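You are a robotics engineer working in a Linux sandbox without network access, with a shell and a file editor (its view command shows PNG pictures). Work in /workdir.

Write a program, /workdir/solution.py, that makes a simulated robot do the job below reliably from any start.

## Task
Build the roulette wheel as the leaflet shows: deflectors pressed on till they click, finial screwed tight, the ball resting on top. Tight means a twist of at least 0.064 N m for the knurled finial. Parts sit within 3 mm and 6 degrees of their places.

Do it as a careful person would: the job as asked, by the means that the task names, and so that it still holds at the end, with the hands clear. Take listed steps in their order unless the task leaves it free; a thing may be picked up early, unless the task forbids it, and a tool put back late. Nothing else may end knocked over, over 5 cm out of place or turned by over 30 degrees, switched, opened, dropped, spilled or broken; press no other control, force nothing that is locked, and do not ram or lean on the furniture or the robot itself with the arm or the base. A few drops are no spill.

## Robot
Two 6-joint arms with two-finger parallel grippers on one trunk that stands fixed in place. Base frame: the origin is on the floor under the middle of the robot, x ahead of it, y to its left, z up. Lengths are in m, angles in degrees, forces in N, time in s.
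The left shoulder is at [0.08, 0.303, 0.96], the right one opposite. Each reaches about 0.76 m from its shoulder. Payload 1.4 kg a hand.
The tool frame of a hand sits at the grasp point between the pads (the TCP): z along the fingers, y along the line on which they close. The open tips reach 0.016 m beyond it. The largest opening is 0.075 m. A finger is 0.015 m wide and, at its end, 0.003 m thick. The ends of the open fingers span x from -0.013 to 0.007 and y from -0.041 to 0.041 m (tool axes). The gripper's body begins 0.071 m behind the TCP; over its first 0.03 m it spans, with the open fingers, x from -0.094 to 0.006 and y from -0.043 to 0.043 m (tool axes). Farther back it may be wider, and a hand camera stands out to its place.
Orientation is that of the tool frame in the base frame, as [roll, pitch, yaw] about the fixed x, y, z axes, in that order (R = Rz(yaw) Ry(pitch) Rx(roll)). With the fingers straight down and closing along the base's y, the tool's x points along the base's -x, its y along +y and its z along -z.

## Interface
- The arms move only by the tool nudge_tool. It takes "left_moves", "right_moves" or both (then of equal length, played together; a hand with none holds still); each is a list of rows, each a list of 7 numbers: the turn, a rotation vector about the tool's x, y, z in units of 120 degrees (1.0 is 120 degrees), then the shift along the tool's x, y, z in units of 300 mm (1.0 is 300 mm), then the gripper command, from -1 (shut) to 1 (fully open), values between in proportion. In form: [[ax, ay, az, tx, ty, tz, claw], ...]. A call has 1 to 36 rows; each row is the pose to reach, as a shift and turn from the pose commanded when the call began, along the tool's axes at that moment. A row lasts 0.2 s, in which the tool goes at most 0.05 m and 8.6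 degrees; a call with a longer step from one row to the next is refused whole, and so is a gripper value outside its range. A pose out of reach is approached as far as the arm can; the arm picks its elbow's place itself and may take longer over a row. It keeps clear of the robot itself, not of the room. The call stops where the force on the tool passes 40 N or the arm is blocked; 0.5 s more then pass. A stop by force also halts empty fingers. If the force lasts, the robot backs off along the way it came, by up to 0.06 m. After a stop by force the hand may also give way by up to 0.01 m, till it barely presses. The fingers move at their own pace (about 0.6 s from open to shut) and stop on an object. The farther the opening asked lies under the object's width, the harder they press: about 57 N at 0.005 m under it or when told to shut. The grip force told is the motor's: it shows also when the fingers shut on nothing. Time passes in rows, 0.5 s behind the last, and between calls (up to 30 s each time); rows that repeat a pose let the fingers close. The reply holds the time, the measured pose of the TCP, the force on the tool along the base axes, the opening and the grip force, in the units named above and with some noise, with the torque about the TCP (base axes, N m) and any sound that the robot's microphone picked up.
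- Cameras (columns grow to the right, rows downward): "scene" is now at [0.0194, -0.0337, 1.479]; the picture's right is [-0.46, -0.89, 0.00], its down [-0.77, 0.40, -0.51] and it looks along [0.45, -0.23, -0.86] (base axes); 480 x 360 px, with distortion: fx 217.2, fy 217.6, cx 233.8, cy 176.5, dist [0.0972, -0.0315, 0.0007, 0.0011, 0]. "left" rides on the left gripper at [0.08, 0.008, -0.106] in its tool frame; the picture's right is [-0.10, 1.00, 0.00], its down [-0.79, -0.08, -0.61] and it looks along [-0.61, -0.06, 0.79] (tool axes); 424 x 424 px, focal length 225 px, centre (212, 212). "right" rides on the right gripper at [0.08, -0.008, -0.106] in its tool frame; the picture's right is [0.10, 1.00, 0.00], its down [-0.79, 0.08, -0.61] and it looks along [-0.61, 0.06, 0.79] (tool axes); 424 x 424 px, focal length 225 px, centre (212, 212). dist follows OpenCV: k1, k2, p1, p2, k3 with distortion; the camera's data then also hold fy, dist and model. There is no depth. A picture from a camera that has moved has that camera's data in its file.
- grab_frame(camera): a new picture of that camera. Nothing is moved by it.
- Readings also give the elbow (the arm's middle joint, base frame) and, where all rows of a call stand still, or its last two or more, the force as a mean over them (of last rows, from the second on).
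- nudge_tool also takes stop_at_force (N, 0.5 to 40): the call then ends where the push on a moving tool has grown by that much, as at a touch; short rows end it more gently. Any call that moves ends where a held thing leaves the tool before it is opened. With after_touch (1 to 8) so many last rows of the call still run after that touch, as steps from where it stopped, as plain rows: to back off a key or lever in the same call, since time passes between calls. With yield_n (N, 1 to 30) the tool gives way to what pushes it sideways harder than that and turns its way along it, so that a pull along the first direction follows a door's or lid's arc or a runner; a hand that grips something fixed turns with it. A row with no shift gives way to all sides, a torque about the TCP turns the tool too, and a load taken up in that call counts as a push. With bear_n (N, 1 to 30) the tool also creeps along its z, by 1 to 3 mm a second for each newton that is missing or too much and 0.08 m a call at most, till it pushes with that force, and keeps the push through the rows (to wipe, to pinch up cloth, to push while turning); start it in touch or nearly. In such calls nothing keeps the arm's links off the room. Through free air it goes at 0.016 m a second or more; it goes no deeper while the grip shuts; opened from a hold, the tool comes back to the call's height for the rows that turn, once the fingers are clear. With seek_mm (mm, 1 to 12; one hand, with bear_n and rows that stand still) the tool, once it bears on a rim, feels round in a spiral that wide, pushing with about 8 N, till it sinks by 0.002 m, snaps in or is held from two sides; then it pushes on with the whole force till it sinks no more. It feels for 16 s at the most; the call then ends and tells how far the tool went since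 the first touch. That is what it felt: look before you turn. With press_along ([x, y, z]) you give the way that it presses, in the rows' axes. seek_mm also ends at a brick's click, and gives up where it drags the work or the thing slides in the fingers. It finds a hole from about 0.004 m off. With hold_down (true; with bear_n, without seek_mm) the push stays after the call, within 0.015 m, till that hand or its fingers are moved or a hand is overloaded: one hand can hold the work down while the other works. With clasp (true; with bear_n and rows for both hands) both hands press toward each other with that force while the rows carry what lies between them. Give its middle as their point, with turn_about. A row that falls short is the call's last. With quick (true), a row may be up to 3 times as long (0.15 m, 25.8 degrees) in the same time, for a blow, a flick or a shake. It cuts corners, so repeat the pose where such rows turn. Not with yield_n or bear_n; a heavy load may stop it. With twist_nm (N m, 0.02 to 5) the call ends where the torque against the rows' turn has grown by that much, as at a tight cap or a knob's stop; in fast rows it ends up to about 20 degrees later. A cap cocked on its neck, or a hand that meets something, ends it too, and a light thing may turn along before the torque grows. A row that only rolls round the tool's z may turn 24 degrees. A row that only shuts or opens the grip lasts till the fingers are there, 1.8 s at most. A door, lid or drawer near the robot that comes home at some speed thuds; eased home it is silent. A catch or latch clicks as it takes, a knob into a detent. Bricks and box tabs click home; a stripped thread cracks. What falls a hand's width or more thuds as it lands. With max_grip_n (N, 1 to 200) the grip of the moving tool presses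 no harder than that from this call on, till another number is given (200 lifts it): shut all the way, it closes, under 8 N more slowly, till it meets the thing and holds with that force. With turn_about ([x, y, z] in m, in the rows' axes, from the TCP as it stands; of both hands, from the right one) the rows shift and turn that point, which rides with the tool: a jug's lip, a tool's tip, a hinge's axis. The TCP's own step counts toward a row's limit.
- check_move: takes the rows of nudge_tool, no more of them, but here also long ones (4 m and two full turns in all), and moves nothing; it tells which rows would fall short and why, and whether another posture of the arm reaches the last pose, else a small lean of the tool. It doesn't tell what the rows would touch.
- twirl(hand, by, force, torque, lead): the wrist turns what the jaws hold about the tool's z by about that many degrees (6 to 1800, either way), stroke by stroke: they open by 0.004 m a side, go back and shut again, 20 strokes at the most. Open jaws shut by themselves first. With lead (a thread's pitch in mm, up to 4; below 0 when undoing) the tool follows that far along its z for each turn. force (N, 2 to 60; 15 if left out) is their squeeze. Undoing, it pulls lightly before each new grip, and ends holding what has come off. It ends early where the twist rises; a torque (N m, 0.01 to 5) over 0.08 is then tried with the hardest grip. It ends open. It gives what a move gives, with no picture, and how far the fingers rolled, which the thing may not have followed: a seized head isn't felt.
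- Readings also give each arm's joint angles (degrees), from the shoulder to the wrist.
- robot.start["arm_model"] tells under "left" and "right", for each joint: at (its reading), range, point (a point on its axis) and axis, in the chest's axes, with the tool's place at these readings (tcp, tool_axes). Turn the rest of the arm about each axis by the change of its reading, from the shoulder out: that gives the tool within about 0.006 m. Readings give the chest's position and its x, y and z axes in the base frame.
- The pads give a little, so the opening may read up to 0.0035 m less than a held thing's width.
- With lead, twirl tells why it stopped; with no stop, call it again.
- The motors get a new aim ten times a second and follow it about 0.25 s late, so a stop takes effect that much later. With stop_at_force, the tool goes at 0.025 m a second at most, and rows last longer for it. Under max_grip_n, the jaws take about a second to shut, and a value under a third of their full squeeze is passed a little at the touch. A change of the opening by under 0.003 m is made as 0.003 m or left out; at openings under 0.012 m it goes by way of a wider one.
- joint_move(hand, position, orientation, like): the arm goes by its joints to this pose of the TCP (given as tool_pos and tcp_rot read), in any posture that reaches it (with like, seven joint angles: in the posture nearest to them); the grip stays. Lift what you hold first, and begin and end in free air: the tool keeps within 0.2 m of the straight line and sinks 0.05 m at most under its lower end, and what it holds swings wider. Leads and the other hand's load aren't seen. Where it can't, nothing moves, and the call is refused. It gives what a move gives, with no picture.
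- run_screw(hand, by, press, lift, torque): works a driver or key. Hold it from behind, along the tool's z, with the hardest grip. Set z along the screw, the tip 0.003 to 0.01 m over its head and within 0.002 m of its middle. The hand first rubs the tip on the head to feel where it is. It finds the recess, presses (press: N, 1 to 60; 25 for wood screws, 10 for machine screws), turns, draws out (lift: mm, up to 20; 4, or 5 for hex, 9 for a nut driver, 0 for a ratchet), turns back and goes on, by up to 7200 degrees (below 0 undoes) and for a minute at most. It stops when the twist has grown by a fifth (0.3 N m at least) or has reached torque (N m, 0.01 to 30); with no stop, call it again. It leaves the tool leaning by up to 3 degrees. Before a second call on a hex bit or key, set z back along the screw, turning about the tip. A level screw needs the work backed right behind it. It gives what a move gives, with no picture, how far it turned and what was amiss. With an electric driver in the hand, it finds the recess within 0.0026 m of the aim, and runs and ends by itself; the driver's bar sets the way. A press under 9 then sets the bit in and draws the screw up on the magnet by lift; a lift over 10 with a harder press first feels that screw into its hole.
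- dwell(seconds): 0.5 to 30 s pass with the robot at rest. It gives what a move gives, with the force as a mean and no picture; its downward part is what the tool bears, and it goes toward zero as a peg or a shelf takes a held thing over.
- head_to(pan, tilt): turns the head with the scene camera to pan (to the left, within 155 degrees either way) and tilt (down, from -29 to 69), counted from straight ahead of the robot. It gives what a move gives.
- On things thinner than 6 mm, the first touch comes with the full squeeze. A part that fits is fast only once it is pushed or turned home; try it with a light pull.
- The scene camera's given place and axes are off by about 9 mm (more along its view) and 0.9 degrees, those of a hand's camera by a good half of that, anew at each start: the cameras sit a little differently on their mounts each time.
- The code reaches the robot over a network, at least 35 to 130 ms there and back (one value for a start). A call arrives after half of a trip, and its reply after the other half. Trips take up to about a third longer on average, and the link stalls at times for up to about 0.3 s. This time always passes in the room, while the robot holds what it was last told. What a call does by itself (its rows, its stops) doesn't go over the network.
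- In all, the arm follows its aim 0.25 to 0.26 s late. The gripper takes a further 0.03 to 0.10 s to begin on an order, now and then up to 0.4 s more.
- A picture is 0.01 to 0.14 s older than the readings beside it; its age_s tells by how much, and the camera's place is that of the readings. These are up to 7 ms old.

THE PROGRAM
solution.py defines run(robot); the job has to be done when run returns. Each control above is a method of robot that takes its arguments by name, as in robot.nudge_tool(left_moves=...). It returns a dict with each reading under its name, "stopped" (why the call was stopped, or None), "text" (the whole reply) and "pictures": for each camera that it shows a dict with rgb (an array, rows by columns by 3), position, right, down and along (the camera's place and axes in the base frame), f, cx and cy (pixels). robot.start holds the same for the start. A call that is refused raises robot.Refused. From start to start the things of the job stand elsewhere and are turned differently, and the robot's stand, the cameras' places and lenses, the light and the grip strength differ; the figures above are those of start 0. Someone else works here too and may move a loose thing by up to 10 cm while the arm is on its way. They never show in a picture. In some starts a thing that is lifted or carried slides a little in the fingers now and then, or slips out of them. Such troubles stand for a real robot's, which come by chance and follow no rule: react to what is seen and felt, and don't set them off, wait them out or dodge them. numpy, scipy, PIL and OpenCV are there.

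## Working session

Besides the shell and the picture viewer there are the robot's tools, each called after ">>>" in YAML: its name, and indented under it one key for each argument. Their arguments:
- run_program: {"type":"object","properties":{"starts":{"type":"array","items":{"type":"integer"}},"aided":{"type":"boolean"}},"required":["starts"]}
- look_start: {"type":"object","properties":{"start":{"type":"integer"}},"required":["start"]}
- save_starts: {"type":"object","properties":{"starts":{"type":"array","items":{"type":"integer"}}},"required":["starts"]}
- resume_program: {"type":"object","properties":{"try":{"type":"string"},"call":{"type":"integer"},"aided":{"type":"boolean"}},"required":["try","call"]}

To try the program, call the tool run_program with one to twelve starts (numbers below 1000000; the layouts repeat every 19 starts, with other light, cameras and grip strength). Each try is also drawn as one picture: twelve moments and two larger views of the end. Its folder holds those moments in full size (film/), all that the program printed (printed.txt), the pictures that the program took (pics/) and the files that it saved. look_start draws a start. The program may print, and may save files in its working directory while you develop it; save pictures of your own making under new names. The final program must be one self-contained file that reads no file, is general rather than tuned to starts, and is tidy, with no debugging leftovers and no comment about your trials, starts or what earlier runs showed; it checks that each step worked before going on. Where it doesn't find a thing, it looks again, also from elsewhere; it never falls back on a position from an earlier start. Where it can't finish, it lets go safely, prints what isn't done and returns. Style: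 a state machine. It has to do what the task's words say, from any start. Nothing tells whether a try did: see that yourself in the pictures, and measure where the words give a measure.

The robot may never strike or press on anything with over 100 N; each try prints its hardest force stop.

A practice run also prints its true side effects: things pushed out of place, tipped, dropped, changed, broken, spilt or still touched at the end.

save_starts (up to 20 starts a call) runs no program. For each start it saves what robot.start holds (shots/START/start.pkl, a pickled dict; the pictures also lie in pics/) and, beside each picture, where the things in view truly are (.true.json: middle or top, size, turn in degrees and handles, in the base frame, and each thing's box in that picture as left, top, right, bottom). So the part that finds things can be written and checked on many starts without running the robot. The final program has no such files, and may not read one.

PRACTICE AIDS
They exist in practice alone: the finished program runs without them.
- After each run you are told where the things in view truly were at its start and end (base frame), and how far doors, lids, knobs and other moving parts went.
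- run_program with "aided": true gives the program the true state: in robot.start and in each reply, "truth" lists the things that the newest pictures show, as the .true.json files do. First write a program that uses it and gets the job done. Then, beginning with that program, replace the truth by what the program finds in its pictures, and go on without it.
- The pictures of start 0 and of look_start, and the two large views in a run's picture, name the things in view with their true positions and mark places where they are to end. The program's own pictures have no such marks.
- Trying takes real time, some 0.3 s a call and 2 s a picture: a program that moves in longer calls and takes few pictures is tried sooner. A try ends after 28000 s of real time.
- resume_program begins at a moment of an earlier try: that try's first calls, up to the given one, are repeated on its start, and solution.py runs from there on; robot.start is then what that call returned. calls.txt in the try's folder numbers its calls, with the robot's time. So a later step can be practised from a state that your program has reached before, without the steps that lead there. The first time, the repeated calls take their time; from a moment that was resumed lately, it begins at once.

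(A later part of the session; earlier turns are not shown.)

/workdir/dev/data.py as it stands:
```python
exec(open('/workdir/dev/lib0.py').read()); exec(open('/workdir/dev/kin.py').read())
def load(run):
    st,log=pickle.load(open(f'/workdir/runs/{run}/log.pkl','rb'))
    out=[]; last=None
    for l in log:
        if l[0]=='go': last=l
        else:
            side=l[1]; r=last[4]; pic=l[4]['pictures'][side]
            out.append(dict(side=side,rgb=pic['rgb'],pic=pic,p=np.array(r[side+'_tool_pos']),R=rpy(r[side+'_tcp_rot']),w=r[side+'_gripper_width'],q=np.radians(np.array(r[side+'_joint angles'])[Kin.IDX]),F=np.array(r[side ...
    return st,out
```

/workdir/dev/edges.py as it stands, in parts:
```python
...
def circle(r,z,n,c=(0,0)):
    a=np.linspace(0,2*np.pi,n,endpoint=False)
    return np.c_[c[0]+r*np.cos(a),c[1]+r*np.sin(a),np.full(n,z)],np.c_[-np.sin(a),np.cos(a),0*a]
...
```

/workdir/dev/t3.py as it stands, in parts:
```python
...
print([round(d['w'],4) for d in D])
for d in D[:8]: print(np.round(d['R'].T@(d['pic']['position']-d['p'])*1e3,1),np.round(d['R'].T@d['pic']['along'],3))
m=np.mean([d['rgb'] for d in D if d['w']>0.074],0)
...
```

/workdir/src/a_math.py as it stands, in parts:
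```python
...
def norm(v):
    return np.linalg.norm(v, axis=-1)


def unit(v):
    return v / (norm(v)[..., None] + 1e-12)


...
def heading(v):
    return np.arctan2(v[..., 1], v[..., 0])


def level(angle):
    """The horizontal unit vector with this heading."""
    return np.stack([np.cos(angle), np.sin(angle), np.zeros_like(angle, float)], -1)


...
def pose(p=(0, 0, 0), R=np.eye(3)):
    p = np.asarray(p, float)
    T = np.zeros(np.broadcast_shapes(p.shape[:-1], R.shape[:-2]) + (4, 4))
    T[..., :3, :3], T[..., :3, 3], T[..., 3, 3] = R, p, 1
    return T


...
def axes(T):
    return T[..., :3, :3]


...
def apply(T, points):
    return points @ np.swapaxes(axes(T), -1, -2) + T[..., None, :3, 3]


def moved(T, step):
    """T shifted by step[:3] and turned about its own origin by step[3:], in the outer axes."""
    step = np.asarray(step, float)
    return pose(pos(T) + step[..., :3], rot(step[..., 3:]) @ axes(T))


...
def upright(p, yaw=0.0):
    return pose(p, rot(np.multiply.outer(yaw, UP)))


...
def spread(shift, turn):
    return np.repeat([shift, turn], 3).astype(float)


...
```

View /workdir/pics/z.png

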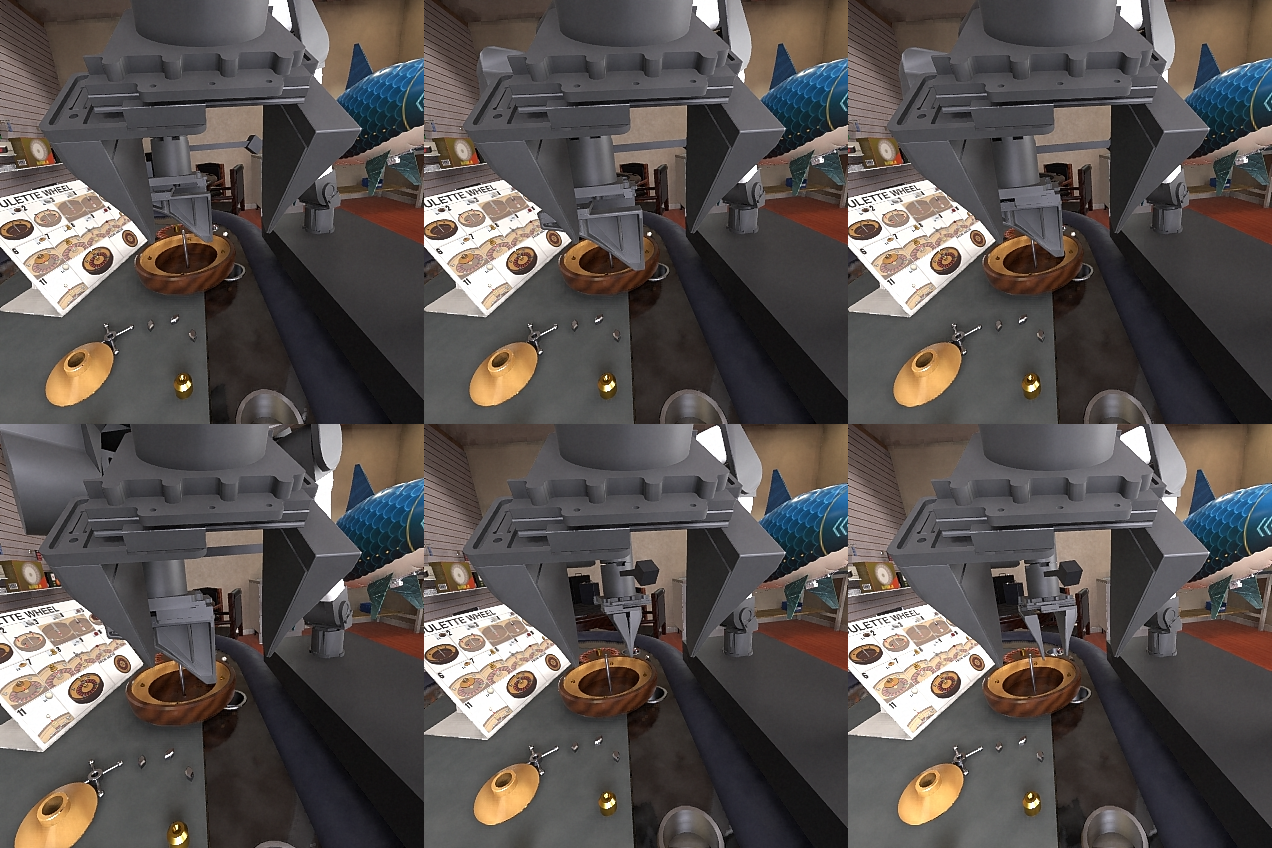

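```bash
cd /workdir/dev; python3 errfit.py; python3 -c "
import pickle,numpy as np
V,X=pickle.load(open('grip_fit.pkl','rb'))
print(np.round(V*1e3,2))
for k,x in X.items(): print(k,np.round(x[:3]*1e3,1),np.round(np.degrees(x[3:]),2))
"; head -c 1500 ../runs/009_start4/calls.txt
```

```text
008_start0 right 38 meas sd [0.39 0.33 0.34 0.11 0.1  0.11]
       mad [1.21 2.4  1.33 0.41 0.21 0.25] dq [-0.8   0.5  -0.71  0.79 -0.74  5.79] []
  b    mad [1.17 0.64 0.92 0.26 0.2  0.26] dq [-0.83  0.16  0.06  1.29 -0.41  5.91] [  5.96  -0.5    1.4    3.38 -16.85   3.2 ]
  t    mad [1.45 1.55 1.37 0.31 0.25 0.27] dq [-0.81  0.49 -0.52  0.79 -0.77  2.89] [-1.7   2.41 -0.48 -1.28 -4.51 50.53]
  g    mad [1.02 2.47 0.91 0.43 0.21 0.23] dq [-0.76  0.78 -2.51  0.78 -0.64  5.82] [ -0.43   5.16   1.79 -14.83]
  bg   mad [0.69 0.72 0.96 0.23 0.13 0.26] dq [-0.8  -0.24  0.85  1.27 -0.43  5.81] [  6.76  -0.72   0.57   3.67 -17.95   1.03   0.55  -2.59  11.76  10.73]
  tbg  mad [0.56 0.71 0.8  0.17 0.14 0.25] dq [-0.83 -0.47  0.69  1.22 -0.46  2.93] [ -0.22   2.    -0.75   0.19  -3.76  52.23   6.62  -0.42  -0.81   4.04 -12.58   3.6    0.69  -1.92  10.11   4.02]
008_start2 left 18 meas sd [0.4  0.4  0.38 0.09 0.08 0.12]
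       mad [1.31 2.12 1.72 0.23 0.26 0.17] dq [ 0.26 -1.12  0.9  -0.62  0.33  0.21] []
  b    mad [0.86 1.27 0.55 0.16 0.11 0.2 ] dq [ 0.11  0.41 -1.24  0.13 -0.07  0.13] [-5.74  3.28  0.58  3.87 -8.22  1.82]
  t    mad [0.81 1.01 1.94 0.28 0.17 0.18] dq [ 0.26 -0.63  0.67 -0.76  0.26  0.07] [ 1.38 -0.24 -2.88 -3.86 -2.98 -1.95]
  g    mad [1.56 1.94 0.54 0.3  0.31 0.16] dq [ 0.27 -2.52  1.72 -1.05  0.3   0.23] [ 2.3  -2.27 10.02 21.  ]
  bg   mad [0.62 1.61 0.39 0.08 0.12 0.2 ] dq [ 0.08  0.36 -0.64  0.21 -0.    0.1 ] [ -5.21   2.47  -0.56   0.38 -11.5    1.14   0.12  -2.69  11.54  11.04]
  tbg  mad [0.84 1.04 0.38 0.14 0.12 0.18] dq [ 0.06 -0.05  1.3  -0.43  0.05  0.09] [ 1.26 -0.13 -0.72 -1.82 -0.99 -1.19 -3.66  0.99  1.19 -0.41 -9.86 -0.99  0.48 -6.06 13.59  9.98]
008_start2 right 22 meas sd [0.27 0.38 0.32 0.08 0.08 0.12]
       mad [0.89 1.63 1.11 0.3  0.27 0.23] dq [-1.4   0.17 -0.28  1.69 -1.69  5.01] []
  b    mad [1.12 0.97 0.77 0.1  0.19 0.17] dq [-0.83  0.56  0.06  1.39 -2.49  6.02] [  4.41  -6.03   4.46 -12.01 -17.53   1.98]
  t    mad [0.92 1.11 1.14 0.19 0.19 0.26] dq [-1.31  0.27 -0.69  2.08 -1.59  2.56] [ 0.53  1.26  0.95 -2.34 -3.78 44.64]
  g    mad [0.97 1.16 0.99 0.32 0.24 0.27] dq [-1.38 -0.07  1.79  1.42 -1.66  5.03] [  0.32  -5.6    4.56 -12.61]
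  bg   mad [0.92 0.88 0.78 0.14 0.13 0.16] dq [-0.74  0.53  1.71  1.24 -2.57  5.89] [  5.77  -6.24   3.22 -10.23 -21.73  -1.99  -0.    -5.5   15.56   5.47]
  tbg  mad [0.95 0.58 0.73 0.1  0.12 0.17] dq [-0.6  -0.42  2.55  1.57 -2.52  3.08] [  1.57   1.96  -0.32   1.24  -3.56  55.45   8.57  -5.77   0.13 -13.47 -16.53   2.1    0.64  -7.58  14.77   5.65]
008_start5 right 30 meas sd [0.49 0.44 0.28 0.14 0.13 0.1 ]
       mad [1.38 1.38 1.04 0.48 0.52 0.26] dq [-0.44 -1.03  0.8  -1.13 -0.73 -0.77] []
  b    mad [0.79 0.8  0.48 0.38 0.5  0.26] dq [-0.27  0.08 -0.68 -0.45 -0.52 -0.51] [-4.22 -0.09 -0.28  2.81 -8.61  1.97]
  t    mad [1.16 1.49 0.96 0.25 0.47 0.31] dq [-0.43 -0.83  1.34 -1.7  -0.62 -0.39] [-0.94  0.15 -3.49 -2.12 -9.16 -6.48]
  g    mad [0.97 1.28 0.76 0.49 0.45 0.29] dq [-0.4  -2.25  1.18 -1.27 -0.65 -0.73] [ 2.4  -1.    9.04 21.28]
  bg   mad [0.61 0.74 0.53 0.41 0.42 0.27] dq [-0.32 -0.39 -0.17 -0.53 -0.58 -0.36] [-3.4  -0.11 -0.53  1.02 -9.26  5.3   0.66 -1.21  9.37  7.57]
  tbg  mad [0.62 0.55 0.45 0.26 0.29 0.33] dq [-0.23 -0.06 -0.92 -0.8  -0.5  -0.38] [-0.27  0.19  1.88 -2.16 -7.72 -2.79 -4.72 -0.3   2.15  1.57 -4.04  0.63  0.29  1.09  9.54 12.51]
008_start8 right 34 meas sd [0.45 0.39 0.34 0.12 0.12 0.1 ]
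       mad [1.18 1.5  1.27 0.19 0.23 0.21] dq [-0.11 -1.57  1.18 -1.08  0.07  1.71] []
  b    mad [0.84 0.96 0.5  0.18 0.2  0.2 ] dq [ 0.27 -0.14  0.23 -1.32  0.12  1.79] [-5.42 -2.61  3.7   1.59 -6.07 -4.77]
  t    mad [1.17 1.44 1.1  0.22 0.27 0.23] dq [-0.16 -1.19  1.76 -2.    0.1   0.87] [ 0.28  0.3  -4.85 -0.52 -1.5  14.07]
  g    mad [0.91 1.6  0.65 0.24 0.3  0.21] dq [-0.14 -2.62  1.92 -1.35  0.11  1.66] [ 2.13 -2.23 12.68 14.43]
  bg   mad [0.4  0.76 0.5  0.14 0.21 0.2 ] dq [ 0.32 -0.01  0.46 -1.08  0.15  1.89] [-5.16 -2.93  2.36  1.51 -9.58 -4.04 -0.12 -2.02 12.37  7.48]
  tbg  mad [0.43 0.61 0.37 0.15 0.18 0.21] dq [ 0.24 -0.17  0.82 -0.87  0.05  1.16] [ 0.2   0.46 -2.2   1.23  0.25 16.86 -4.35 -2.78 -0.24  0.45 -9.79  1.26  0.09 -3.19  9.93  1.84]
[[  6.38  -0.48  14.17]
 [  5.81   2.74  16.14]
 [  5.78   7.53 -10.88]
 [  5.86  22.78 -47.64]
 [  9.36  21.14 -54.88]
 [  6.     4.4  -52.5 ]
 [ -7.24  -0.16  14.45]
 [-54.48   2.25 -39.64]
 [  6.    -1.1  -73.2 ]
 [  6.    33.5  -72.5 ]
 [  4.43 -21.63 -75.03]
 [  4.6   37.2  -74.98]]
('008_start8', 'right') [-6.   3.  -1.2] [-0.51  0.27  0.16]
('008_start0', 'right') [-9.6  3.1  5.3] [ 0.11 -0.38  0.19]
('008_start5', 'right') [-6.2 -1.   5.4] [0.63 0.23 0.34]
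('008_start2', 'right') [ 1.4  2.5 -6.5] [ 0.31 -0.24  0.15]
('008_start2', 'left') [-8.6 -0.8  5.4] [-0.04  0.15  0.31]
(1, 'right') [-1.7  0.1  1.2] [-0.21  0.35 -0.21]
(1, 'left') [ 3.   1.1 -9.4] [0.43 0.63 0.58]
(3, 'right') [-1.2 -0.4  2.4] [-0.37  0.36  0.22]
(3, 'left') [ 5.9 -3.3 -5.3] [ 0.48 -0.26 -0.56]
(4, 'right') [-1.6 -1.2  2.3] [0.11 0.21 0.13]
(4, 'left') [-0.3 -7.3  0.7] [0.07 0.52 0.62]
(6, 'right') [ 0.8  1.4 -5.2] [-0.26 -0.15  0.5 ]
(6, 'left') [11.2  0.2  4.6] [-0.25 -0.01 -0.37]
(7, 'right') [ 2.8  0.9 -6.7] [ 0.26 -0.48  0.66]
(7, 'left') [ 3.4  1.1 -5.8] [ 0.01  0.09 -0.33]
(9, 'right') [ 4.3  3.2 -0.7] [ 0.56 -0.88 -0.18]
(9, 'left') [ 3.  -5.   0.7] [0.23 0.24 0.1 ]
(10, 'right') [-1.1 -2.6 -1.1] [ 0.28 -0.16  1.  ]
(10, 'left') [ 6.3 -2.5 -4.4] [0.59 0.75 0.03]
(11, 'right') [-9.2 -0.6 16.5] [-0.47 -0.28  0.01]
(11, 'left') [-5.5  2.  -0.2] [-0.32 -0.29  0.06]
(12, 'right') [ 6.7 -1.5 -5.1] [-0.21  0.66  0.47]
(12, 'left') [-8.8  1.7 11.5] [-0.68 -0.49 -0.21]
(13, 'right') [ 8.   0.2 -3.1] [ 0.07 -0.02  0.16]
(13, 'left') [ 2.8 -3.  -4.2] [ 0.1  -0.06  0.14]
(14, 'right') [ 3.9 -2.9  3.6] [ 0.49 -1.08  0.17]
(14, 'left') [ 5.2  3.5 -6.4] [ 0.01 -0.46  0.89]
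(15, 'right') [ 5.3  0.4 -6.3] [-0.19 -0.53  0.09]
(15, 'left') [-4.4 -4.7  9.2] [-0.09 -0.11 -0.78]
(16, 'right') [-2.9 -6.1  2.2] [-0.17  0.01  0.09]
(16, 'left') [10.  -1.  -3.5] [-0.31  0.58 -0.07]
(17, 'right') [ 5.4 -2.9 -2.2] [-0.57 -0.04  0.35]
(17, 'left') [-9.5  0.1  5.2] [0.31 0.83 0.18]
(18, 'right') [ 0.5  5.3 -0.2] [0.05 0.2  0.3 ]
(18, 'left') [ 1.5 -2.9 -5. ] [-0.08  0.05 -0.23]
1 1.6 s nudge_tool
2 3.4 s nudge_tool
3 4.5 s nudge_tool
4 5.3 s nudge_tool
5 6.1 s nudge_tool
6 6.9 s nudge_tool
7 7.7 s nudge_tool
8 8.5 s nudge_tool
9 9.2 s nudge_tool
10 10.0 s nudge_tool
11 10.8 s nudge_tool
12 11.6 s nudge_tool
13 12.4 s nudge_tool
14 13.2 s nudge_tool
15 14.0 s nudge_tool
16 14.8 s nudge_tool
17 15.6 s nudge_tool
18 16.3 s nudge_tool
19 17.1 s nudge_tool
20 17.9 s nudge_tool
21 18.7 s nudge_tool
22 19.5 s nudge_tool
23 20.3 s nudge_tool
24 21.1 s nudge_tool
25 21.8 s nudge_tool
26 22.6 s nudge_tool
27 23.4 s nudge_tool
28 24.2 s nudge_tool
29 25.0 s nudge_tool
30 25.8 s nudge_tool
31 26.6 s nudge_tool
32 27.3 s nudge_tool
33 28.1 s nudge_tool
34 28.9 s nudge_tool
35 29.7 s nudge_tool
36 30.5 s nudge_tool
37 31.3 s nudge_tool
38 32.1 s nudge_tool
39 32.9 s nudge_tool
40 33.6 s nudge_tool
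41 34.4 s nudge_tool
42 35.2 s nudge_tool
43 36.0 s nudge_tool
44 36.8 s nudge_tool
45 37.6 s nudge_tool
46 38.4 s nudge_tool
47 39.3 s nudge_tool
48 40.1 s nudge_tool
49 40.9 s nudge_tool
50 41.7 s nudge_tool
51 42.5 s nudge_tool
52 43.3 s nudge_tool
53 44.0 s nudge_tool
54 44.8 s nudge_tool
55 46.8 s nudge_tool
56 48.2 s nudge_tool
57 49.2 s nudge_tool
58 50.2 s nudge_tool
59 51.2 s nudge_tool
60 52.1 s nudge_tool
61 53.1 s nudge_tool
62 54.1 s nudge_tool
63 55.1 s nudge_tool
64 56.1 s nudge_tool
65 57.3 s nudge_tool
66 58.5 s nudge_tool
67 59.6 s nudge_tool
68 61.2 s nudge_tool
69 62.2 s nudge_tool
70 63.4 s nudge_tool
71 64.2 s nudge_tool
72 66.8 s nudge_tool
73 68.
```

```bash
cd /workdir/src; cat > b_shapes.py <<'EOF'


# -------------------------------------------------------------------------------------- shapes
# A solid tells its signed distance from points, and the edges that it shows to an eye, as rows of
# point, tangent and side: 1 or -1 where it is known which side of the edge is brighter, else 0.

NO_EDGES = np.zeros((0, 7))


def line_edge(a, b, spacing, side=0):
    count = max(1, round(norm(b - a) / spacing))
    points = a + np.outer((np.arange(count) + 0.5) / count, b - a)
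    return np.column_stack([points, np.tile(unit(b - a), (count, 1)), np.full(count, side)])


def ring_edge(radius, height, spacing, side=0):
    count = int(np.clip(2 * math.pi * radius / spacing, 10, 100))
    angle = np.arange(count) * 2 * math.pi / count
    return np.column_stack([radius * level(angle) + height * UP, level(angle + math.pi / 2),
                            np.full(count, side)])


def carry_edges(T, edges):
    return np.column_stack([apply(T, edges[:, :3]), edges[:, 3:6] @ axes(T).T, edges[:, 6]])


class Lathe:
    """A solid of revolution, from its outline: radius and height in mm, anticlockwise.

    A third number marks a corner that shows as an edge, and gives its side (1: brighter inside).
    """
    CELL, MARGIN = 0.1 * MM, 30

    def __init__(self, *outline):
        self.corners = np.array([c[:2] for c in outline], float) * MM
        self.creases = [(c[0] * MM, c[1] * MM, c[2]) for c in outline if len(c) > 2]
        cells = np.round(self.corners / self.CELL).astype(np.int32) + self.MARGIN
        cells[self.corners[:, 0] == 0, 0] = 0
        solid = np.zeros(cells.max(0)[::-1] + self.MARGIN, np.uint8)
        cv2.fillPoly(solid, [cells], 1)
        self.map = self.CELL * (cv2.distanceTransform(1 - solid, cv2.DIST_L2, 5)
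                                - cv2.distanceTransform(solid, cv2.DIST_L2, 5))
        self.points = np.vstack([ring_edge(r, z, 4 * MM)[:, :3] for r, z in self.corners])

    def distance(self, p):
        column = np.hypot(p[..., 0], p[..., 1]) / self.CELL + self.MARGIN
        row = p[..., 2] / self.CELL + self.MARGIN
        i, j = np.clip(row, 0, len(self.map) - 1), np.minimum(column, self.map.shape[1] - 1)
        near = self.map[(i + 0.5).astype(int), (j + 0.5).astype(int)]
        beyond = np.hypot(row - i, column - j) * self.CELL
        return np.where(beyond > 0, np.hypot(near, beyond), near)

    def edges(self, eye, spacing):
        found = [NO_EDGES] + [ring_edge(r, z, spacing, side) for r, z, side in self.creases]
        for (r0, z0), (r1, z1) in zip(self.corners, np.roll(self.corners, -1, 0)):
            if z1 - z0 > 2 * MM:
                cosine = (r0 + (r1 - r0) / (z1 - z0) * (eye[2] - z0)) / max(norm(eye[:2]), 1e-6)
                for sign in (1, -1) if abs(cosine) < 1 else ():
                    out = level(heading(eye) + sign * math.acos(cosine))
                    found.append(line_edge(r0 * out + z0 * UP, r1 * out + z1 * UP, spacing))
        return np.vstack(found)


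class Block:
    """The convex hull of some corners, given in mm."""

    def __init__(self, corners, spacing=4 * MM):
        hull = ConvexHull(np.array(corners, float) * MM)
        self.corners = hull.points
        self.planes = np.unique(hull.equations.round(6), axis=0)
        self.creases = [hull.points[np.delete(hull.simplices[face], k)]
                        for face, others in enumerate(hull.neighbors) for k, other in enumerate(others)
                        if other > face and hull.equations[face, :3] @ hull.equations[other, :3] < 0.97]
        self.points = np.vstack([self.corners, self.edges(None, spacing)[:, :3]])

    def distance(self, p):
        return (p @ self.planes[:, :3].T + self.planes[:, 3]).max(-1)

    def edges(self, eye, spacing):
        return np.vstack([line_edge(a, b, spacing) for a, b in self.creases])


class Ball:
    def __init__(self, radius, side=0):
        self.radius, self.side = radius * MM, side
        self.points = self.radius * unit(np.array([p for p in np.ndindex(3, 3, 3) if p != (1, 1, 1)]) - 1.0)

    def distance(self, p):
        return norm(p) - self.radius

    def edges(self, eye, spacing):
        height = self.radius ** 2 / max(norm(eye), 1.1 * self.radius)
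        ring = ring_edge(math.sqrt(self.radius ** 2 - height ** 2), height, spacing, self.side)
        return carry_edges(pose(R=swing_onto(UP, eye)), ring)


class Wire:
    """Straight edges alone, for things whose volume does not matter."""

    def __init__(self, lines):
        self.lines = np.array(lines, float)
        self.points = self.lines.reshape(-1, 3)

    def distance(self, p):
        return np.ones(p.shape[:-1])

    def edges(self, eye, spacing):
        return np.vstack([line_edge(a, b, spacing) for a, b in self.lines])


def swing_onto(a, b):
    """The least rotation that turns direction a into direction b."""
    axis = np.cross(a, b)
    return rot(unit(axis) * np.arctan2(norm(axis), dot(a, b))[..., None])


class Shape:
    """A union of solids, each given alone or with its pose."""

    def __init__(self, *solids):
        self.solids = [s if isinstance(s, tuple) else (s, np.eye(4)) for s in solids]
        self.points = np.vstack([apply(T, solid.points) for solid, T in self.solids])
        self.centre = (self.points.min(0) + self.points.max(0)) / 2
        self.reach = norm(self.points - self.centre).max()

    def distance(self, p):
        return np.min([solid.distance((p - pos(T)) @ axes(T)) for solid, T in self.solids], 0)

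    def hides(self, points, eye):
        """Which of the points this shape hides from the eye."""
        ray = unit(eye - points)
        nearest = dot(self.centre - points, ray)
        half = np.sqrt(np.maximum(self.reach ** 2 - dot(self.centre - points, self.centre - points)
                                  + nearest ** 2, 0))
        enter, leave = np.maximum(nearest - half, 0), np.minimum(nearest + half, norm(eye - points))
        hidden = leave > enter
        along = enter[hidden, None] + np.outer((leave - enter)[hidden], np.linspace(0.08, 1, 40) ** 1.7)
        inside = self.distance(points[hidden, None] + along[..., None] * ray[hidden, None]) < -0.3 * MM
        hidden[hidden] = inside.any(1)
        return hidden

    def edges(self, eye, spacing):
        edges = np.vstack([carry_edges(T, solid.edges((eye - pos(T)) @ axes(T), spacing))
                           for solid, T in self.solids])
        return edges[~self.hides(edges[:, :3], eye)]


def box(xs, ys, zs):
    return [(x, y, z) for x in xs for y in ys for z in zs]


def at_mm(x, y, z, turn=(0, 0, 0)):
    return pose(np.array([x, y, z]) * MM, rot(turn))
EOF
cat > c_models.py <<'EOF'


# ----------------------------------------------------------------- the kit, the leaflet, the hand

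QUARTERS = np.arange(4) * math.pi / 2
PEG_RADIUS, PEG_TOP, SPINDLE_TOP = 104 * MM, 52 * MM, 124 * MM

BOWL = Shape(
    Lathe((0, 0), (120, 0), (136, 15), (139, 40), (139, 60), (132, 66), (124.2, 63.4, 1),
          (122, 54), (87.5, 45.2, -1), (87.5, 12), (0, 12)),
    Lathe((0, 12), (5, 12), (5, 112), (3, 114), (3, 124), (0, 124)),
    *[(Lathe((0, -4), (5.55, -4), (5.55, 0, 0), (0, 0)), pose(PEG_RADIUS * level(a) + 51.8 * MM * UP))
      for a in QUARTERS])
LEAFLET = Shape(Block(box((-210, 210), (-96.5, 96.5), (0,)) + box((-210, 210), (0,), (265,)), 0.02))

SPACER = Shape(Lathe((5.5, 0), (11, 0, 0), (11, 12, 0), (5.5, 12, -1)))
BEARING = Shape(Lathe((5.5, 0), (15, 0, 0), (15, 10, 0), (12, 10, 0), (7.5, 10, 0), (5.5, 10, 0)))
WHEEL = Shape(Lathe((5.5, 0), (85, 0, 0), (85, 10, 0), (50, 10, 0), (12, 10, 0), (12, 34, 0), (5.5, 34, 0)))
CONE = Shape(Lathe((12.5, 0), (49, 0), (49, 2, 0), (18, 18, 0), (18, 28, 0), (12.5, 28, 0)))
TURRET = Shape(Lathe((5.5, 0), (18, 0), (18, 2, 0), (10, 10), (10, 18), (15, 22, 0), (15, 25, 0), (5.5, 25, 0)))
CROSS = Shape(
    Lathe((5.5, 0), (11, 0, 0), (11, 10, 0), (5.5, 10, 0)),
    *[(Lathe((0, 10), (2.5, 10), (2.5, 41), (0, 41)), pose(5 * MM * UP, swing_onto(UP, level(a))))
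      for a in QUARTERS + math.pi / 4],
    *[(Ball(4.5), pose(44 * MM * level(a) + 5 * MM * UP)) for a in QUARTERS + math.pi / 4])
COLLAR = Shape(Lathe((5.5, 0), (10, 0, 0), (10, 7, 0), (5.5, 7, 0)))
FINIAL = Shape(Lathe((3, 0), (13, 0, 0), (13, 18, 0), (8, 24, 0), (5.5, 24, 0), (0, 19), (0, 14), (3, 14)))
BALL = Shape((Ball(8, 1), at_mm(0, 0, 8)))
STAND = Shape(Lathe((0, 0), (16, 0, 0), (16, 4, 0), (8, 12, 0), (0, 9)))


def diamond(length, flank, width, height):
    return box((-length, length), (0,), (height,)) + box((-flank, flank), (-width, width), (height,))


DEFLECTOR = Shape(Block(diamond(12.5, 4, 6, 0) + diamond(12.5, 4, 6, 6.5) + diamond(9, 3, 3.5, 10.5)))

# The hand, in the tool's frame; a finger's y counts from its pad.
FULL_OPENING, TIP = 0.075, 0.016
FINGER = Block([(6.4, 0, 16), (6.4, 3, 16), (-7.2, 0, 16), (-7.2, 3, 16), (6, 7.5, -11), (6, 23, -48),
                (9.4, 22, -56), (6, 0, -56), (-62, 0, -48), (-62, 20, -52)])
FINGER_LINES = np.array([[(5.8, 3.2, 13.4), (5.8, 6.8, -6.8)], [(5.8, 8.7, -13.8), (5.85, 21.25, -44.0)],
                         [(6.6, 22.45, -49.1), (9.0, 21.3, -54.2)], [(3.0, -0.4, 14.25), (-4.5, -0.2, 14.4)],
                         [(-9.6, -0.05, 11.75), (-40.3, 1.5, -23.4)]]) * MM
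PALM_LINE = np.array([(4.4, -19, -75), (4.6, 34, -75)]) * MM
PALM = Block(box((-94, 6), (-46, 46), (-58, -101)), 8 * MM)
MOTOR = Block(box((-74, -14), (-30, 30), (-101, -200)), 15 * MM)
CAMERA = Block(box((70, 100), (-23, 23), (-97, -127)), 8 * MM)
CAMERA_BAR = Block(box((-14, 80), (-12, 12), (-110, -122)), 10 * MM)


def sides(points, opening):
    """Points of one finger, for both fingers."""
    return [(points + [0, opening / 2, 0]) * [1, sign, 1] for sign in (1, -1)]


def hand_points(opening):
    return np.vstack(sides(FINGER.points, opening) + [b.points for b in (PALM, MOTOR, CAMERA, CAMERA_BAR)])


@dataclass(eq=False)
class Thing:
    shape: Shape
    pose: np.ndarray

    @property
    def centre(self):
        return apply(self.pose, self.shape.centre[None])[0]

    def local(self, points):
        return (points - pos(self.pose)) @ axes(self.pose)


def clearance(points, things, enough=0.03):
    """The least distance from the things for each set of points, told up to `enough`."""
    least = np.full(points.shape[:-1], float(enough))
    for thing in things:
        near = norm(points - thing.centre) < thing.shape.reach + enough
        if near.any():
            least[near] = np.minimum(least[near], thing.shape.distance(thing.local(points[near])))
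    return least.min(-1)
EOF
cat > d_vision.py <<'EOF'


# -------------------------------------------------------------------------------------- vision

def sample(image, pixels):
    """Bilinear values of an image at an array of (column, row) positions."""
    flat = pixels.reshape(-1, 2).astype(np.float32)
    padded = np.vstack([flat, np.zeros((-len(flat) % 1024 + 1024, 2), np.float32)]).reshape(-1, 1024, 2)
    values = cv2.remap(image, padded, None, cv2.INTER_LINEAR, borderMode=cv2.BORDER_REPLICATE)
    return values.reshape(padded.size // 2, -1)[:len(flat)].reshape(*pixels.shape[:-1], -1)


def grid(*ranges):
    return np.stack(np.meshgrid(*ranges, indexing='ij'), -1).reshape(-1, len(ranges))


def steps(reach, step):
    count = round(reach / step)
    return np.arange(-count, count + 1) * step


class View:
    """A picture with the pose of its pinhole camera."""

    def __init__(self, rgb, camera, focal, centre):
        self.image = rgb.astype(np.float32)
        self.camera, self.focal, self.centre = camera, focal, np.asarray(centre, float)
        self.open = np.zeros(rgb.shape[:2], np.uint8)
        self.open[3:-3, 3:-3] = 1
        self.fields = {}
        self.grain = 1.5 * np.median(np.abs(cv2.Laplacian(self.image, cv2.CV_32F))) / 4.5

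    @property
    def eye(self):
        return pos(self.camera)

    def project(self, points):
        local = (points - self.eye) @ axes(self.camera)
        return local[..., :2] / np.maximum(local[..., 2:], 1e-3) * self.focal + self.centre

    def land(self, pixels, height):
        """Where the rays of these pixels meet a level plane."""
        flat = (np.asarray(pixels, float) - self.centre) / self.focal
        rays = np.concatenate([flat, np.ones_like(flat[..., :1])], -1) @ axes(self.camera).T
        return self.eye + rays * (height - self.eye[2]) / np.minimum(rays[..., 2:], -1e-3)

    def cover(self, points, margin=2):
        """Leaves out the part of the picture that the convex hull of these points takes up."""
        hull = cv2.convexHull(np.int32(np.clip(self.project(points), -9999, 9999).round()))
        cv2.fillConvexPoly(self.open, hull, 0)
        cv2.polylines(self.open, [hull], True, 0, 2 * margin + 1)

    def shows(self, pixels):
        return sample(self.open, pixels)[..., 0] > 0

    def in_sight(self, points, others):
        seen = self.shows(self.project(points))
        for other in others:
            seen[seen] = ~other.shape.hides(other.local(points[seen]), other.local(self.eye))
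        return seen

    def field(self, blur):
        """The direction of the edge at each pixel, as its doubled angle, whatever the contrast."""
        if blur not in self.fields:
            gx, gy = (cv2.Sobel(self.image, cv2.CV_32F, *d, scale=0.125) for d in ((1, 0), (0, 1)))
            xx, yy, xy = dot(gx, gx), dot(gy, gy), dot(gx, gy)
            energy = cv2.GaussianBlur(xx + yy, (0, 0), 1.5) + 2 + 4 * self.grain ** 2
            angles = np.dstack([xx - yy, 2 * xy]) * (self.open / energy)[..., None]
            self.fields[blur] = cv2.GaussianBlur(angles.astype(np.float32), (0, 0), blur)
        return self.fields[blur]

    def outline(self, shape, T, others=(), every=2.5, whole=False):
        """The edges that the shape shows at this pose, in its own frame, `every` pixels apart."""
        eye = (self.eye - pos(T)) @ axes(T)
        edges = shape.edges(eye, every * norm(eye - shape.centre) / self.focal)
        return edges if whole else edges[self.in_sight(apply(T, edges[:, :3]), others)]

    def trace(self, edges, T):
        """Pixels and normals of the edges; a normal points to the brighter side, where known."""
        pixels = self.project(apply(T, edges[:, :3]))
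        along = unit(self.project(apply(T, edges[:, :3] + 1e-4 * edges[:, 3:6])) - pixels)
        return pixels, along[..., ::-1] * [1, -1] * np.where(edges[:, 6:] < 0, -1, 1)

    def agreement(self, pixels, normals, blur):
        """From -1 to 1: how well the picture's edges run along the given ones."""
        f, (x, y) = sample(self.field(blur), pixels), np.moveaxis(normals, -1, 0)
        return f[..., 0] * (x * x - y * y) + f[..., 1] * 2 * x * y

    def score(self, edges, T, blur=0.7):
        return self.agreement(*self.trace(edges, T), blur).sum(-1) / max(len(edges), 1)

    def score_shifts(self, edges, T, shifts, blur):
        normals = self.trace(edges, T)[1]
        pixels = self.project(apply(T, edges[:, :3]) + shifts[:, None])
        return self.agreement(pixels, normals, blur).sum(-1) / max(len(edges), 1)

    def edge_offsets(self, pixels, normals, sided, reach):
        """How far along each normal the likeliest edge lies, and its strength."""
        span = np.arange(-reach - 1.5, reach + 1.51, 0.25)
        line = pixels[:, None] + span[:, None] * normals[:, None]
        across = normals[:, None, ::-1] * [1, -1]
        profile = sum(sample(self.image, line + k * across) for k in (-1, 0, 1)) / 3
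        change, span = profile[:, 6:] - profile[:, :-6], span[3:-3]
        strength = np.where(sided[:, None] & (change.sum(-1) < 0), 0, norm(change))
        peak = np.zeros(strength.shape, bool)
        peak[:, 2:-2] = (strength[:, 2:-2] >= strength[:, 1:-3]) & (strength[:, 2:-2] > strength[:, 3:-1])
        best = np.argmax(peak * np.sqrt(strength) * np.exp(-0.5 * (span / (0.8 * reach)) ** 2), 1)
        rows, found = np.arange(len(best)), best > 0
        a, b, c = (strength[rows, np.maximum(best, 2) + k] for k in (-2, 0, 2))
        return span[best] + 0.5 * np.clip(0.5 * (a - c) / np.minimum(a - 2 * b + c, -1e-6), -1, 1), b * found

    def equations(self, edges, T, reach):
        """Linear equations for the step that lays the edges on the picture's."""
        pixels, normals = self.trace(edges, T)
        offsets, strength = self.edge_offsets(pixels, normals, edges[:, 6] != 0, reach)
        points = apply(T, edges[:, :3])
        depth = (points - self.eye) @ self.camera[:3, 2]
        slope = np.column_stack([self.focal * normals, -dot(normals, pixels - self.centre)])
        slope = (slope / depth[:, None]) @ axes(self.camera).T
        weights = strength ** 2 / (strength ** 2 + (4 + 4 * self.grain) ** 2)
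        return np.hstack([slope, np.cross(points - pos(T), slope)]), offsets, weights


@dataclass
class Fit:
    pose: np.ndarray
    covariance: np.ndarray
    score: float
    count: int


def fit(sights, start, prior, covariance, reaches, others=(), noise=0.5):
    """Refines a pose on the edges in (view, shape) pairs, from a prior pose and its covariance."""
    T, known = start, np.linalg.inv(covariance)
    total = known
    for reach in reaches:
        outlines = [(view, view.outline(shape, T, others)) for view, shape in sights]
        if sum(len(edges) for _, edges in outlines) < 8:
            return Fit(start, covariance, 0.0, 0)
        J, offsets, weights = map(np.concatenate, zip(*[view.equations(edges, T, reach)
                                                        for view, edges in outlines if len(edges)]))
        step = np.zeros(6)
        for scale in np.linspace(1, 0.3, 4) * reach:
            w = weights / (1 + ((offsets - J @ step) / scale) ** 2) / noise ** 2
            total = known + (J.T * w) @ J
            step = np.linalg.solve(total, J.T @ (w * offsets) + known @ gap(prior, T))
        T = moved(T, step)
    score = sum(view.score(edges, T) * len(edges) for view, edges in outlines) / len(J)
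    return Fit(T, np.linalg.inv(total), float(score), len(J))


def variances(*sigmas):
    return np.diag(np.hstack(sigmas) ** 2)


def camera_of(picture):
    R = np.column_stack([picture['right'], picture['down'], picture['along']])
    return pose(picture['position'], Rotation.from_matrix(R).as_matrix())


def head_view(picture):
    f, centre = picture['f'], np.array([picture['cx'], picture['cy']]) - 0.5
    lens = np.array([[f, 0, centre[0]], [0, picture.get('fy', f), centre[1]], [0, 0, 1]])
    square = np.array([[f, 0, centre[0]], [0, f, centre[1]], [0, 0, 1]])
    rgb = cv2.undistort(picture['rgb'], lens, np.asarray(picture.get('dist', np.zeros(5))), None, square)
    return View(rgb, camera_of(picture), f, centre)


def fit_mount(nominal, shots):
    """The camera's pose on the hand, from the fingers' edges in (picture, opening) pairs."""
    sights = []
    for picture, opening in shots:
        lines = np.vstack(sides(FINGER_LINES, opening) + [PALM_LINE[None]])
        view = View(picture['rgb'], np.eye(4), picture['f'], (picture['cx'] - 0.5, picture['cy'] - 0.5))
        sights.append((view, Shape(Wire(apply(inv(nominal), lines)))))
    shifts = grid(steps(9 * MM, MM), steps(9 * MM, MM), steps(24 * MM, 1.5 * MM))
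    scores = sum(view.score_shifts(view.outline(shape, np.eye(4), every=7), np.eye(4), shifts, 1.5)
                 for view, shape in sights[:3])
    found = fit(sights, pose(shifts[scores.argmax()]), np.eye(4), variances(spread(8 * MM, 0.4 * DEG)),
                (3, 2, 1.5, 1.5))
    return nominal @ inv(found.pose), found.score


def orange(colours):
    """From 0 to 1: how much a colour is that of light wood or brass."""
    r, g, b = np.moveaxis(colours, -1, 0)
    return np.clip(np.minimum((g - b) / (r + 25) / 0.15, (r - g) / (r + 25) / 0.12), 0, 1) * np.clip(r / 70, 0, 1)


def spot_bowl(view):
    """The bowl in a picture from afar: a ring of light wood, dark within and without."""
    places = np.column_stack([grid(np.arange(0.1, 1.0, 0.008), np.arange(-1.0, 1.0, 0.008)), ])
    places = np.column_stack([places, np.full(len(places), TABLE)])
    places = places[view.shows(view.project(places))]
    wood = (orange(view.image) * view.open).astype(np.float32)

    def share(radius, height):
        ring = radius * level(np.arange(24) * math.pi / 12) + height * UP
        return sample(wood, view.project(places[:, None] + ring)).mean((1, 2))

    scores = share(0.106, 0.052) - (share(0.06, 0.045) + share(0.155, 0.06)) / 2
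    T = pose(places[scores.argmax()])
    found = fit([(view, BOWL)], T, T, variances([0.03, 0.03, 2 * MM], [0.01] * 3), (3, 2, 1.5))
    return pos(found.pose), scores.max()


def spot_leaflet(view, bowl):
    """The leaflet behind the bowl: a bright leaning rectangle that faces it."""
    light = np.log(view.image.min(-1) + 20).astype(np.float32)
    u, v = grid(np.linspace(-1, 1, 9), np.linspace(-1, 1, 7)).T
    rim = np.maximum(abs(u), abs(v)) == 1

    def face(grow):
        up = 0.5 + v[rim] * (0.5 + grow / 0.282)
        return np.column_stack([u[rim] * (0.21 + grow), 0.0965 * (up - 1), 0.265 * up])

    def contrast(T, width):
        inner, outer = (sample(light, view.project(apply(T, face(g))))[..., 0] for g in (-width, width))
        return np.clip(inner - outer, -0.3, 0.8).mean(-1)

    yaw, aside, back = grid(np.arange(-140, 20, 4) * DEG, steps(0.21, 0.015), np.arange(0.24, 0.44, 0.015)).T
    T = upright(bowl + aside[:, None] * level(yaw) + back[:, None] * level(yaw + math.pi / 2), yaw)
    best = T[contrast(T, 0.016).argmax()]
    for size, width in ((0.005, 0.009), (0.002, 0.005)):
        x, y, yaw = grid(steps(4, 1), steps(4, 1), steps(4, 1)).T * size
        T = moved(best, np.column_stack([x, y, 0 * x, 0 * x, 0 * x, 4 * yaw]))
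        scores = contrast(T, width)
        best = T[scores.argmax()]
    return best, scores.max()
EOF
cat > /workdir/dev/env.py <<'EOF'
import glob,pickle,json,sys,time
for _f in sorted(glob.glob('/workdir/src/[a-y]_*.py')): exec(compile(open(_f).read(),_f,'exec'))
np.set_printoptions(linewidth=200,suppress=True,precision=2)
def canvas(view,s=1): return cv2.resize(np.uint8(view.image[...,::-1]),None,fx=s,fy=s,interpolation=cv2.INTER_CUBIC)
def draw(im,view,shape,T,s=1,col=(0,255,0),others=(),r=0,every=2.5):
    e=view.outline(shape,T,others,every)
    for u in view.trace(e,T)[0]: cv2.circle(im,tuple(np.int32(np.round((u+0.5)*s-0.5))),r,col,-1)
def sheet(L,n,name='z'):
    L=list(L); L+=[np.zeros_like(L[0])]*(-len(L)%n)
    cv2.imwrite(f'/workdir/pics/{name}.png',np.vstack([np.hstack(L[k:k+n]) for k in range(0,len(L),n)]))
EOF
cat > /workdir/dev/t6.py <<'EOF'
exec(open('/workdir/dev/env.py').read())
L=[]
for k in range(19):
    st=pickle.load(open(f'/workdir/shots/{k}/start.pkl','rb')); tr=json.load(open(f'/workdir/shots/{k}/pics/000_scene.true.json'))['things']
    v=head_view(st['pictures']['scene']); t=time.process_time(); b,s=spot_bowl(v); T,s2=spot_leaflet(v,b)
    lf=[x for x in tr if 'leaflet' in x['name']]
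    print(k,(b-tr[0]['centre'])[:2]*1e3,round(s,2),pos(T),round(heading(T[:,0])/DEG),round(s2,2),tr[0]['yaw'],[(x['centre'],x['yaw']) for x in lf],round(time.process_time()-t,2),round(v.grain,2))
    im=canvas(v); draw(im,v,BOWL,pose(b)); draw(im,v,LEAFLET,T,col=(0,0,255)); L.append(im[:260,100:420])
sheet(L,5)
EOF
python3 /workdir/dev/t6.py
```

```text
0 [-6.63 -8.34] 0.83 [ 0.75 -0.39  0.73] -100 0.51 -90.0 [] 0.26 1.0
1 [-15.74  17.97] 0.59 [ 0.74 -0.47  0.74] -107 0.5 -93.0 [] 0.2 1.0
2 [ 12.03 -13.06] 0.78 [0.76 0.29 0.73] -23 0.32 -45.0 [([0.68, 0.302, 0.868], -47.0)] 0.22 1.33
3 [-10.7   -6.19] 0.74 [ 0.74 -0.41  0.73] -90 0.32 -92.0 [([0.696, -0.4, 0.868], -93.0)] 0.19 1.0
4 [-10.84 -20.37] 0.86 [ 0.74 -0.35  0.73] -83 0.38 -93.0 [] 0.2 1.33
5 [ -8.29 -18.01] 0.78 [ 0.76 -0.32  0.74] -90 0.41 -87.0 [] 0.21 1.0
6 [-12.07   7.54] 0.73 [0.8  0.24 0.74] -39 0.41 -45.0 [] 0.22 0.67
7 [ 3.9  -6.79] 0.73 [0.89 0.18 0.74] -54 0.33 -48.0 [] 0.24 1.0
8 [ 1.86 -7.58] 0.82 [ 0.79 -0.35  0.74] -86 0.38 -90.0 [([0.738, -0.345, 0.868], -86.0)] 0.23 1.33
9 [ 9.24 -0.04] 0.83 [ 0.76 -0.31  0.73] -90 0.5 -87.0 [] 0.21 0.67
10 [-1.27 11.57] 0.41 [ 0.86 -0.34  0.73] -90 0.43 -88.0 [] 0.2 1.33
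11 [ 3.69 -4.04] 0.89 [ 0.72 -0.29  0.73] -84 0.42 -90.0 [] 0.2 1.33
12 [-9.04  0.04] 0.69 [ 0.69 -0.29  0.74] -95 0.48 -88.0 [] 0.2 1.0
13 [  7.07 -18.3 ] 0.8 [0.74 0.23 0.73] -36 0.35 -45.0 [] 0.22 1.33
14 [-12.96  -8.95] 0.69 [ 0.79 -0.35  0.73] -94 0.35 -89.0 [] 0.2 1.0
15 [-2.6  14.57] 0.79 [ 0.7  -0.38  0.73] -62 0.21 -90.0 [([0.673, -0.481, 0.868], -85.0)] 0.19 1.33
16 [ -3.11 -10.82] 0.67 [ 0.77 -0.37  0.75] -89 0.43 -90.0 [] 0.21 1.0
17 [-6.55  3.28] 0.64 [ 0.8  -0.3   0.74] -88 0.38 -90.0 [] 0.22 1.0
18 [-1.57 -0.19] 0.77 [ 0.77 -0.28  0.74] -79 0.41 -90.0 [([0.714, -0.296, 0.868], -81.0)] 0.2 1.33
```

View /workdir/pics/z.png

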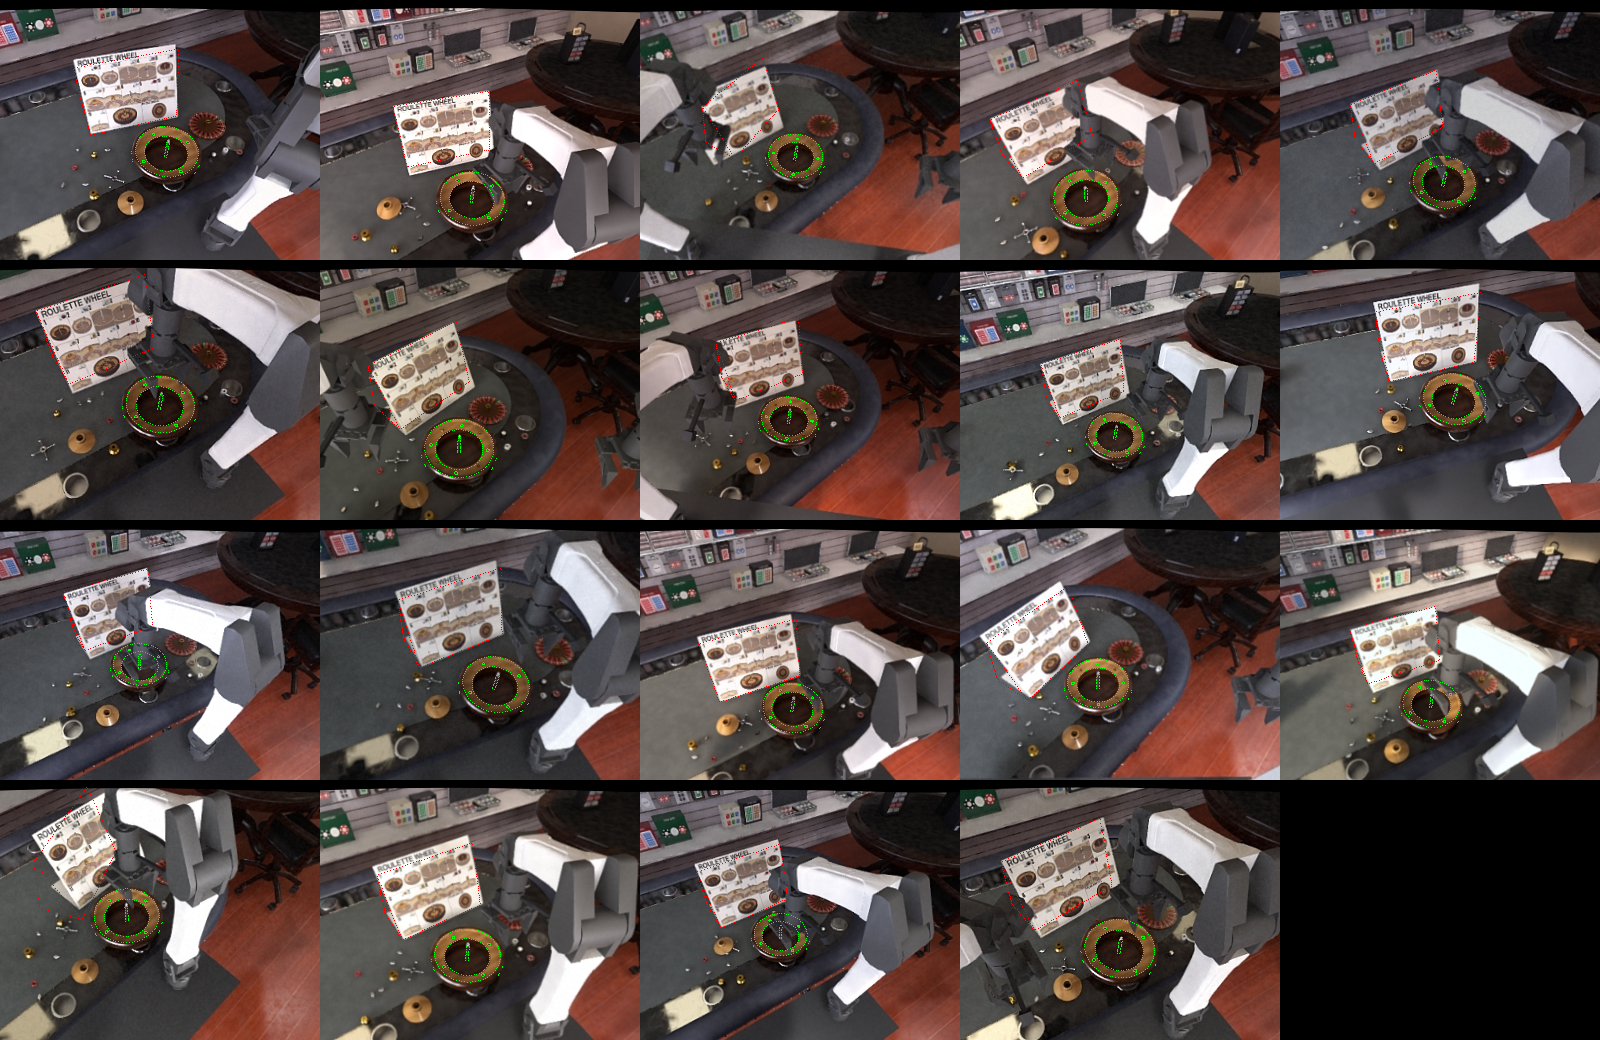

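```bash
cat > /workdir/dev/t7.py <<'EOF'
exec(open('/workdir/dev/env.py').read())
L=[]
for k in (8,18,3,15):
    st=pickle.load(open(f'/workdir/shots/{k}/start.pkl','rb')); tr=json.load(open(f'/workdir/shots/{k}/pics/000_scene.true.json'))['things']
    v=head_view(st['pictures']['scene']); b,s=spot_bowl(v)
    lf=[x for x in tr if 'leaflet' in x['name']][0]
    T=upright(np.r_[lf['centre'][:2]+(b-tr[0]['centre'])[:2],TABLE],lf['yaw']*DEG)
    im=canvas(v,4); draw(im,v,LEAFLET,T,4,col=(0,0,255),r=1); c=np.int32(v.project(pos(T)+0.13*UP))*4
    L.append(im[max(c[1]-260,0):,max(c[0]-320,0):][:520,:640])
sheet(L,2)
EOF
python3 /workdir/dev/t7.py
```

```text
(no output)
```

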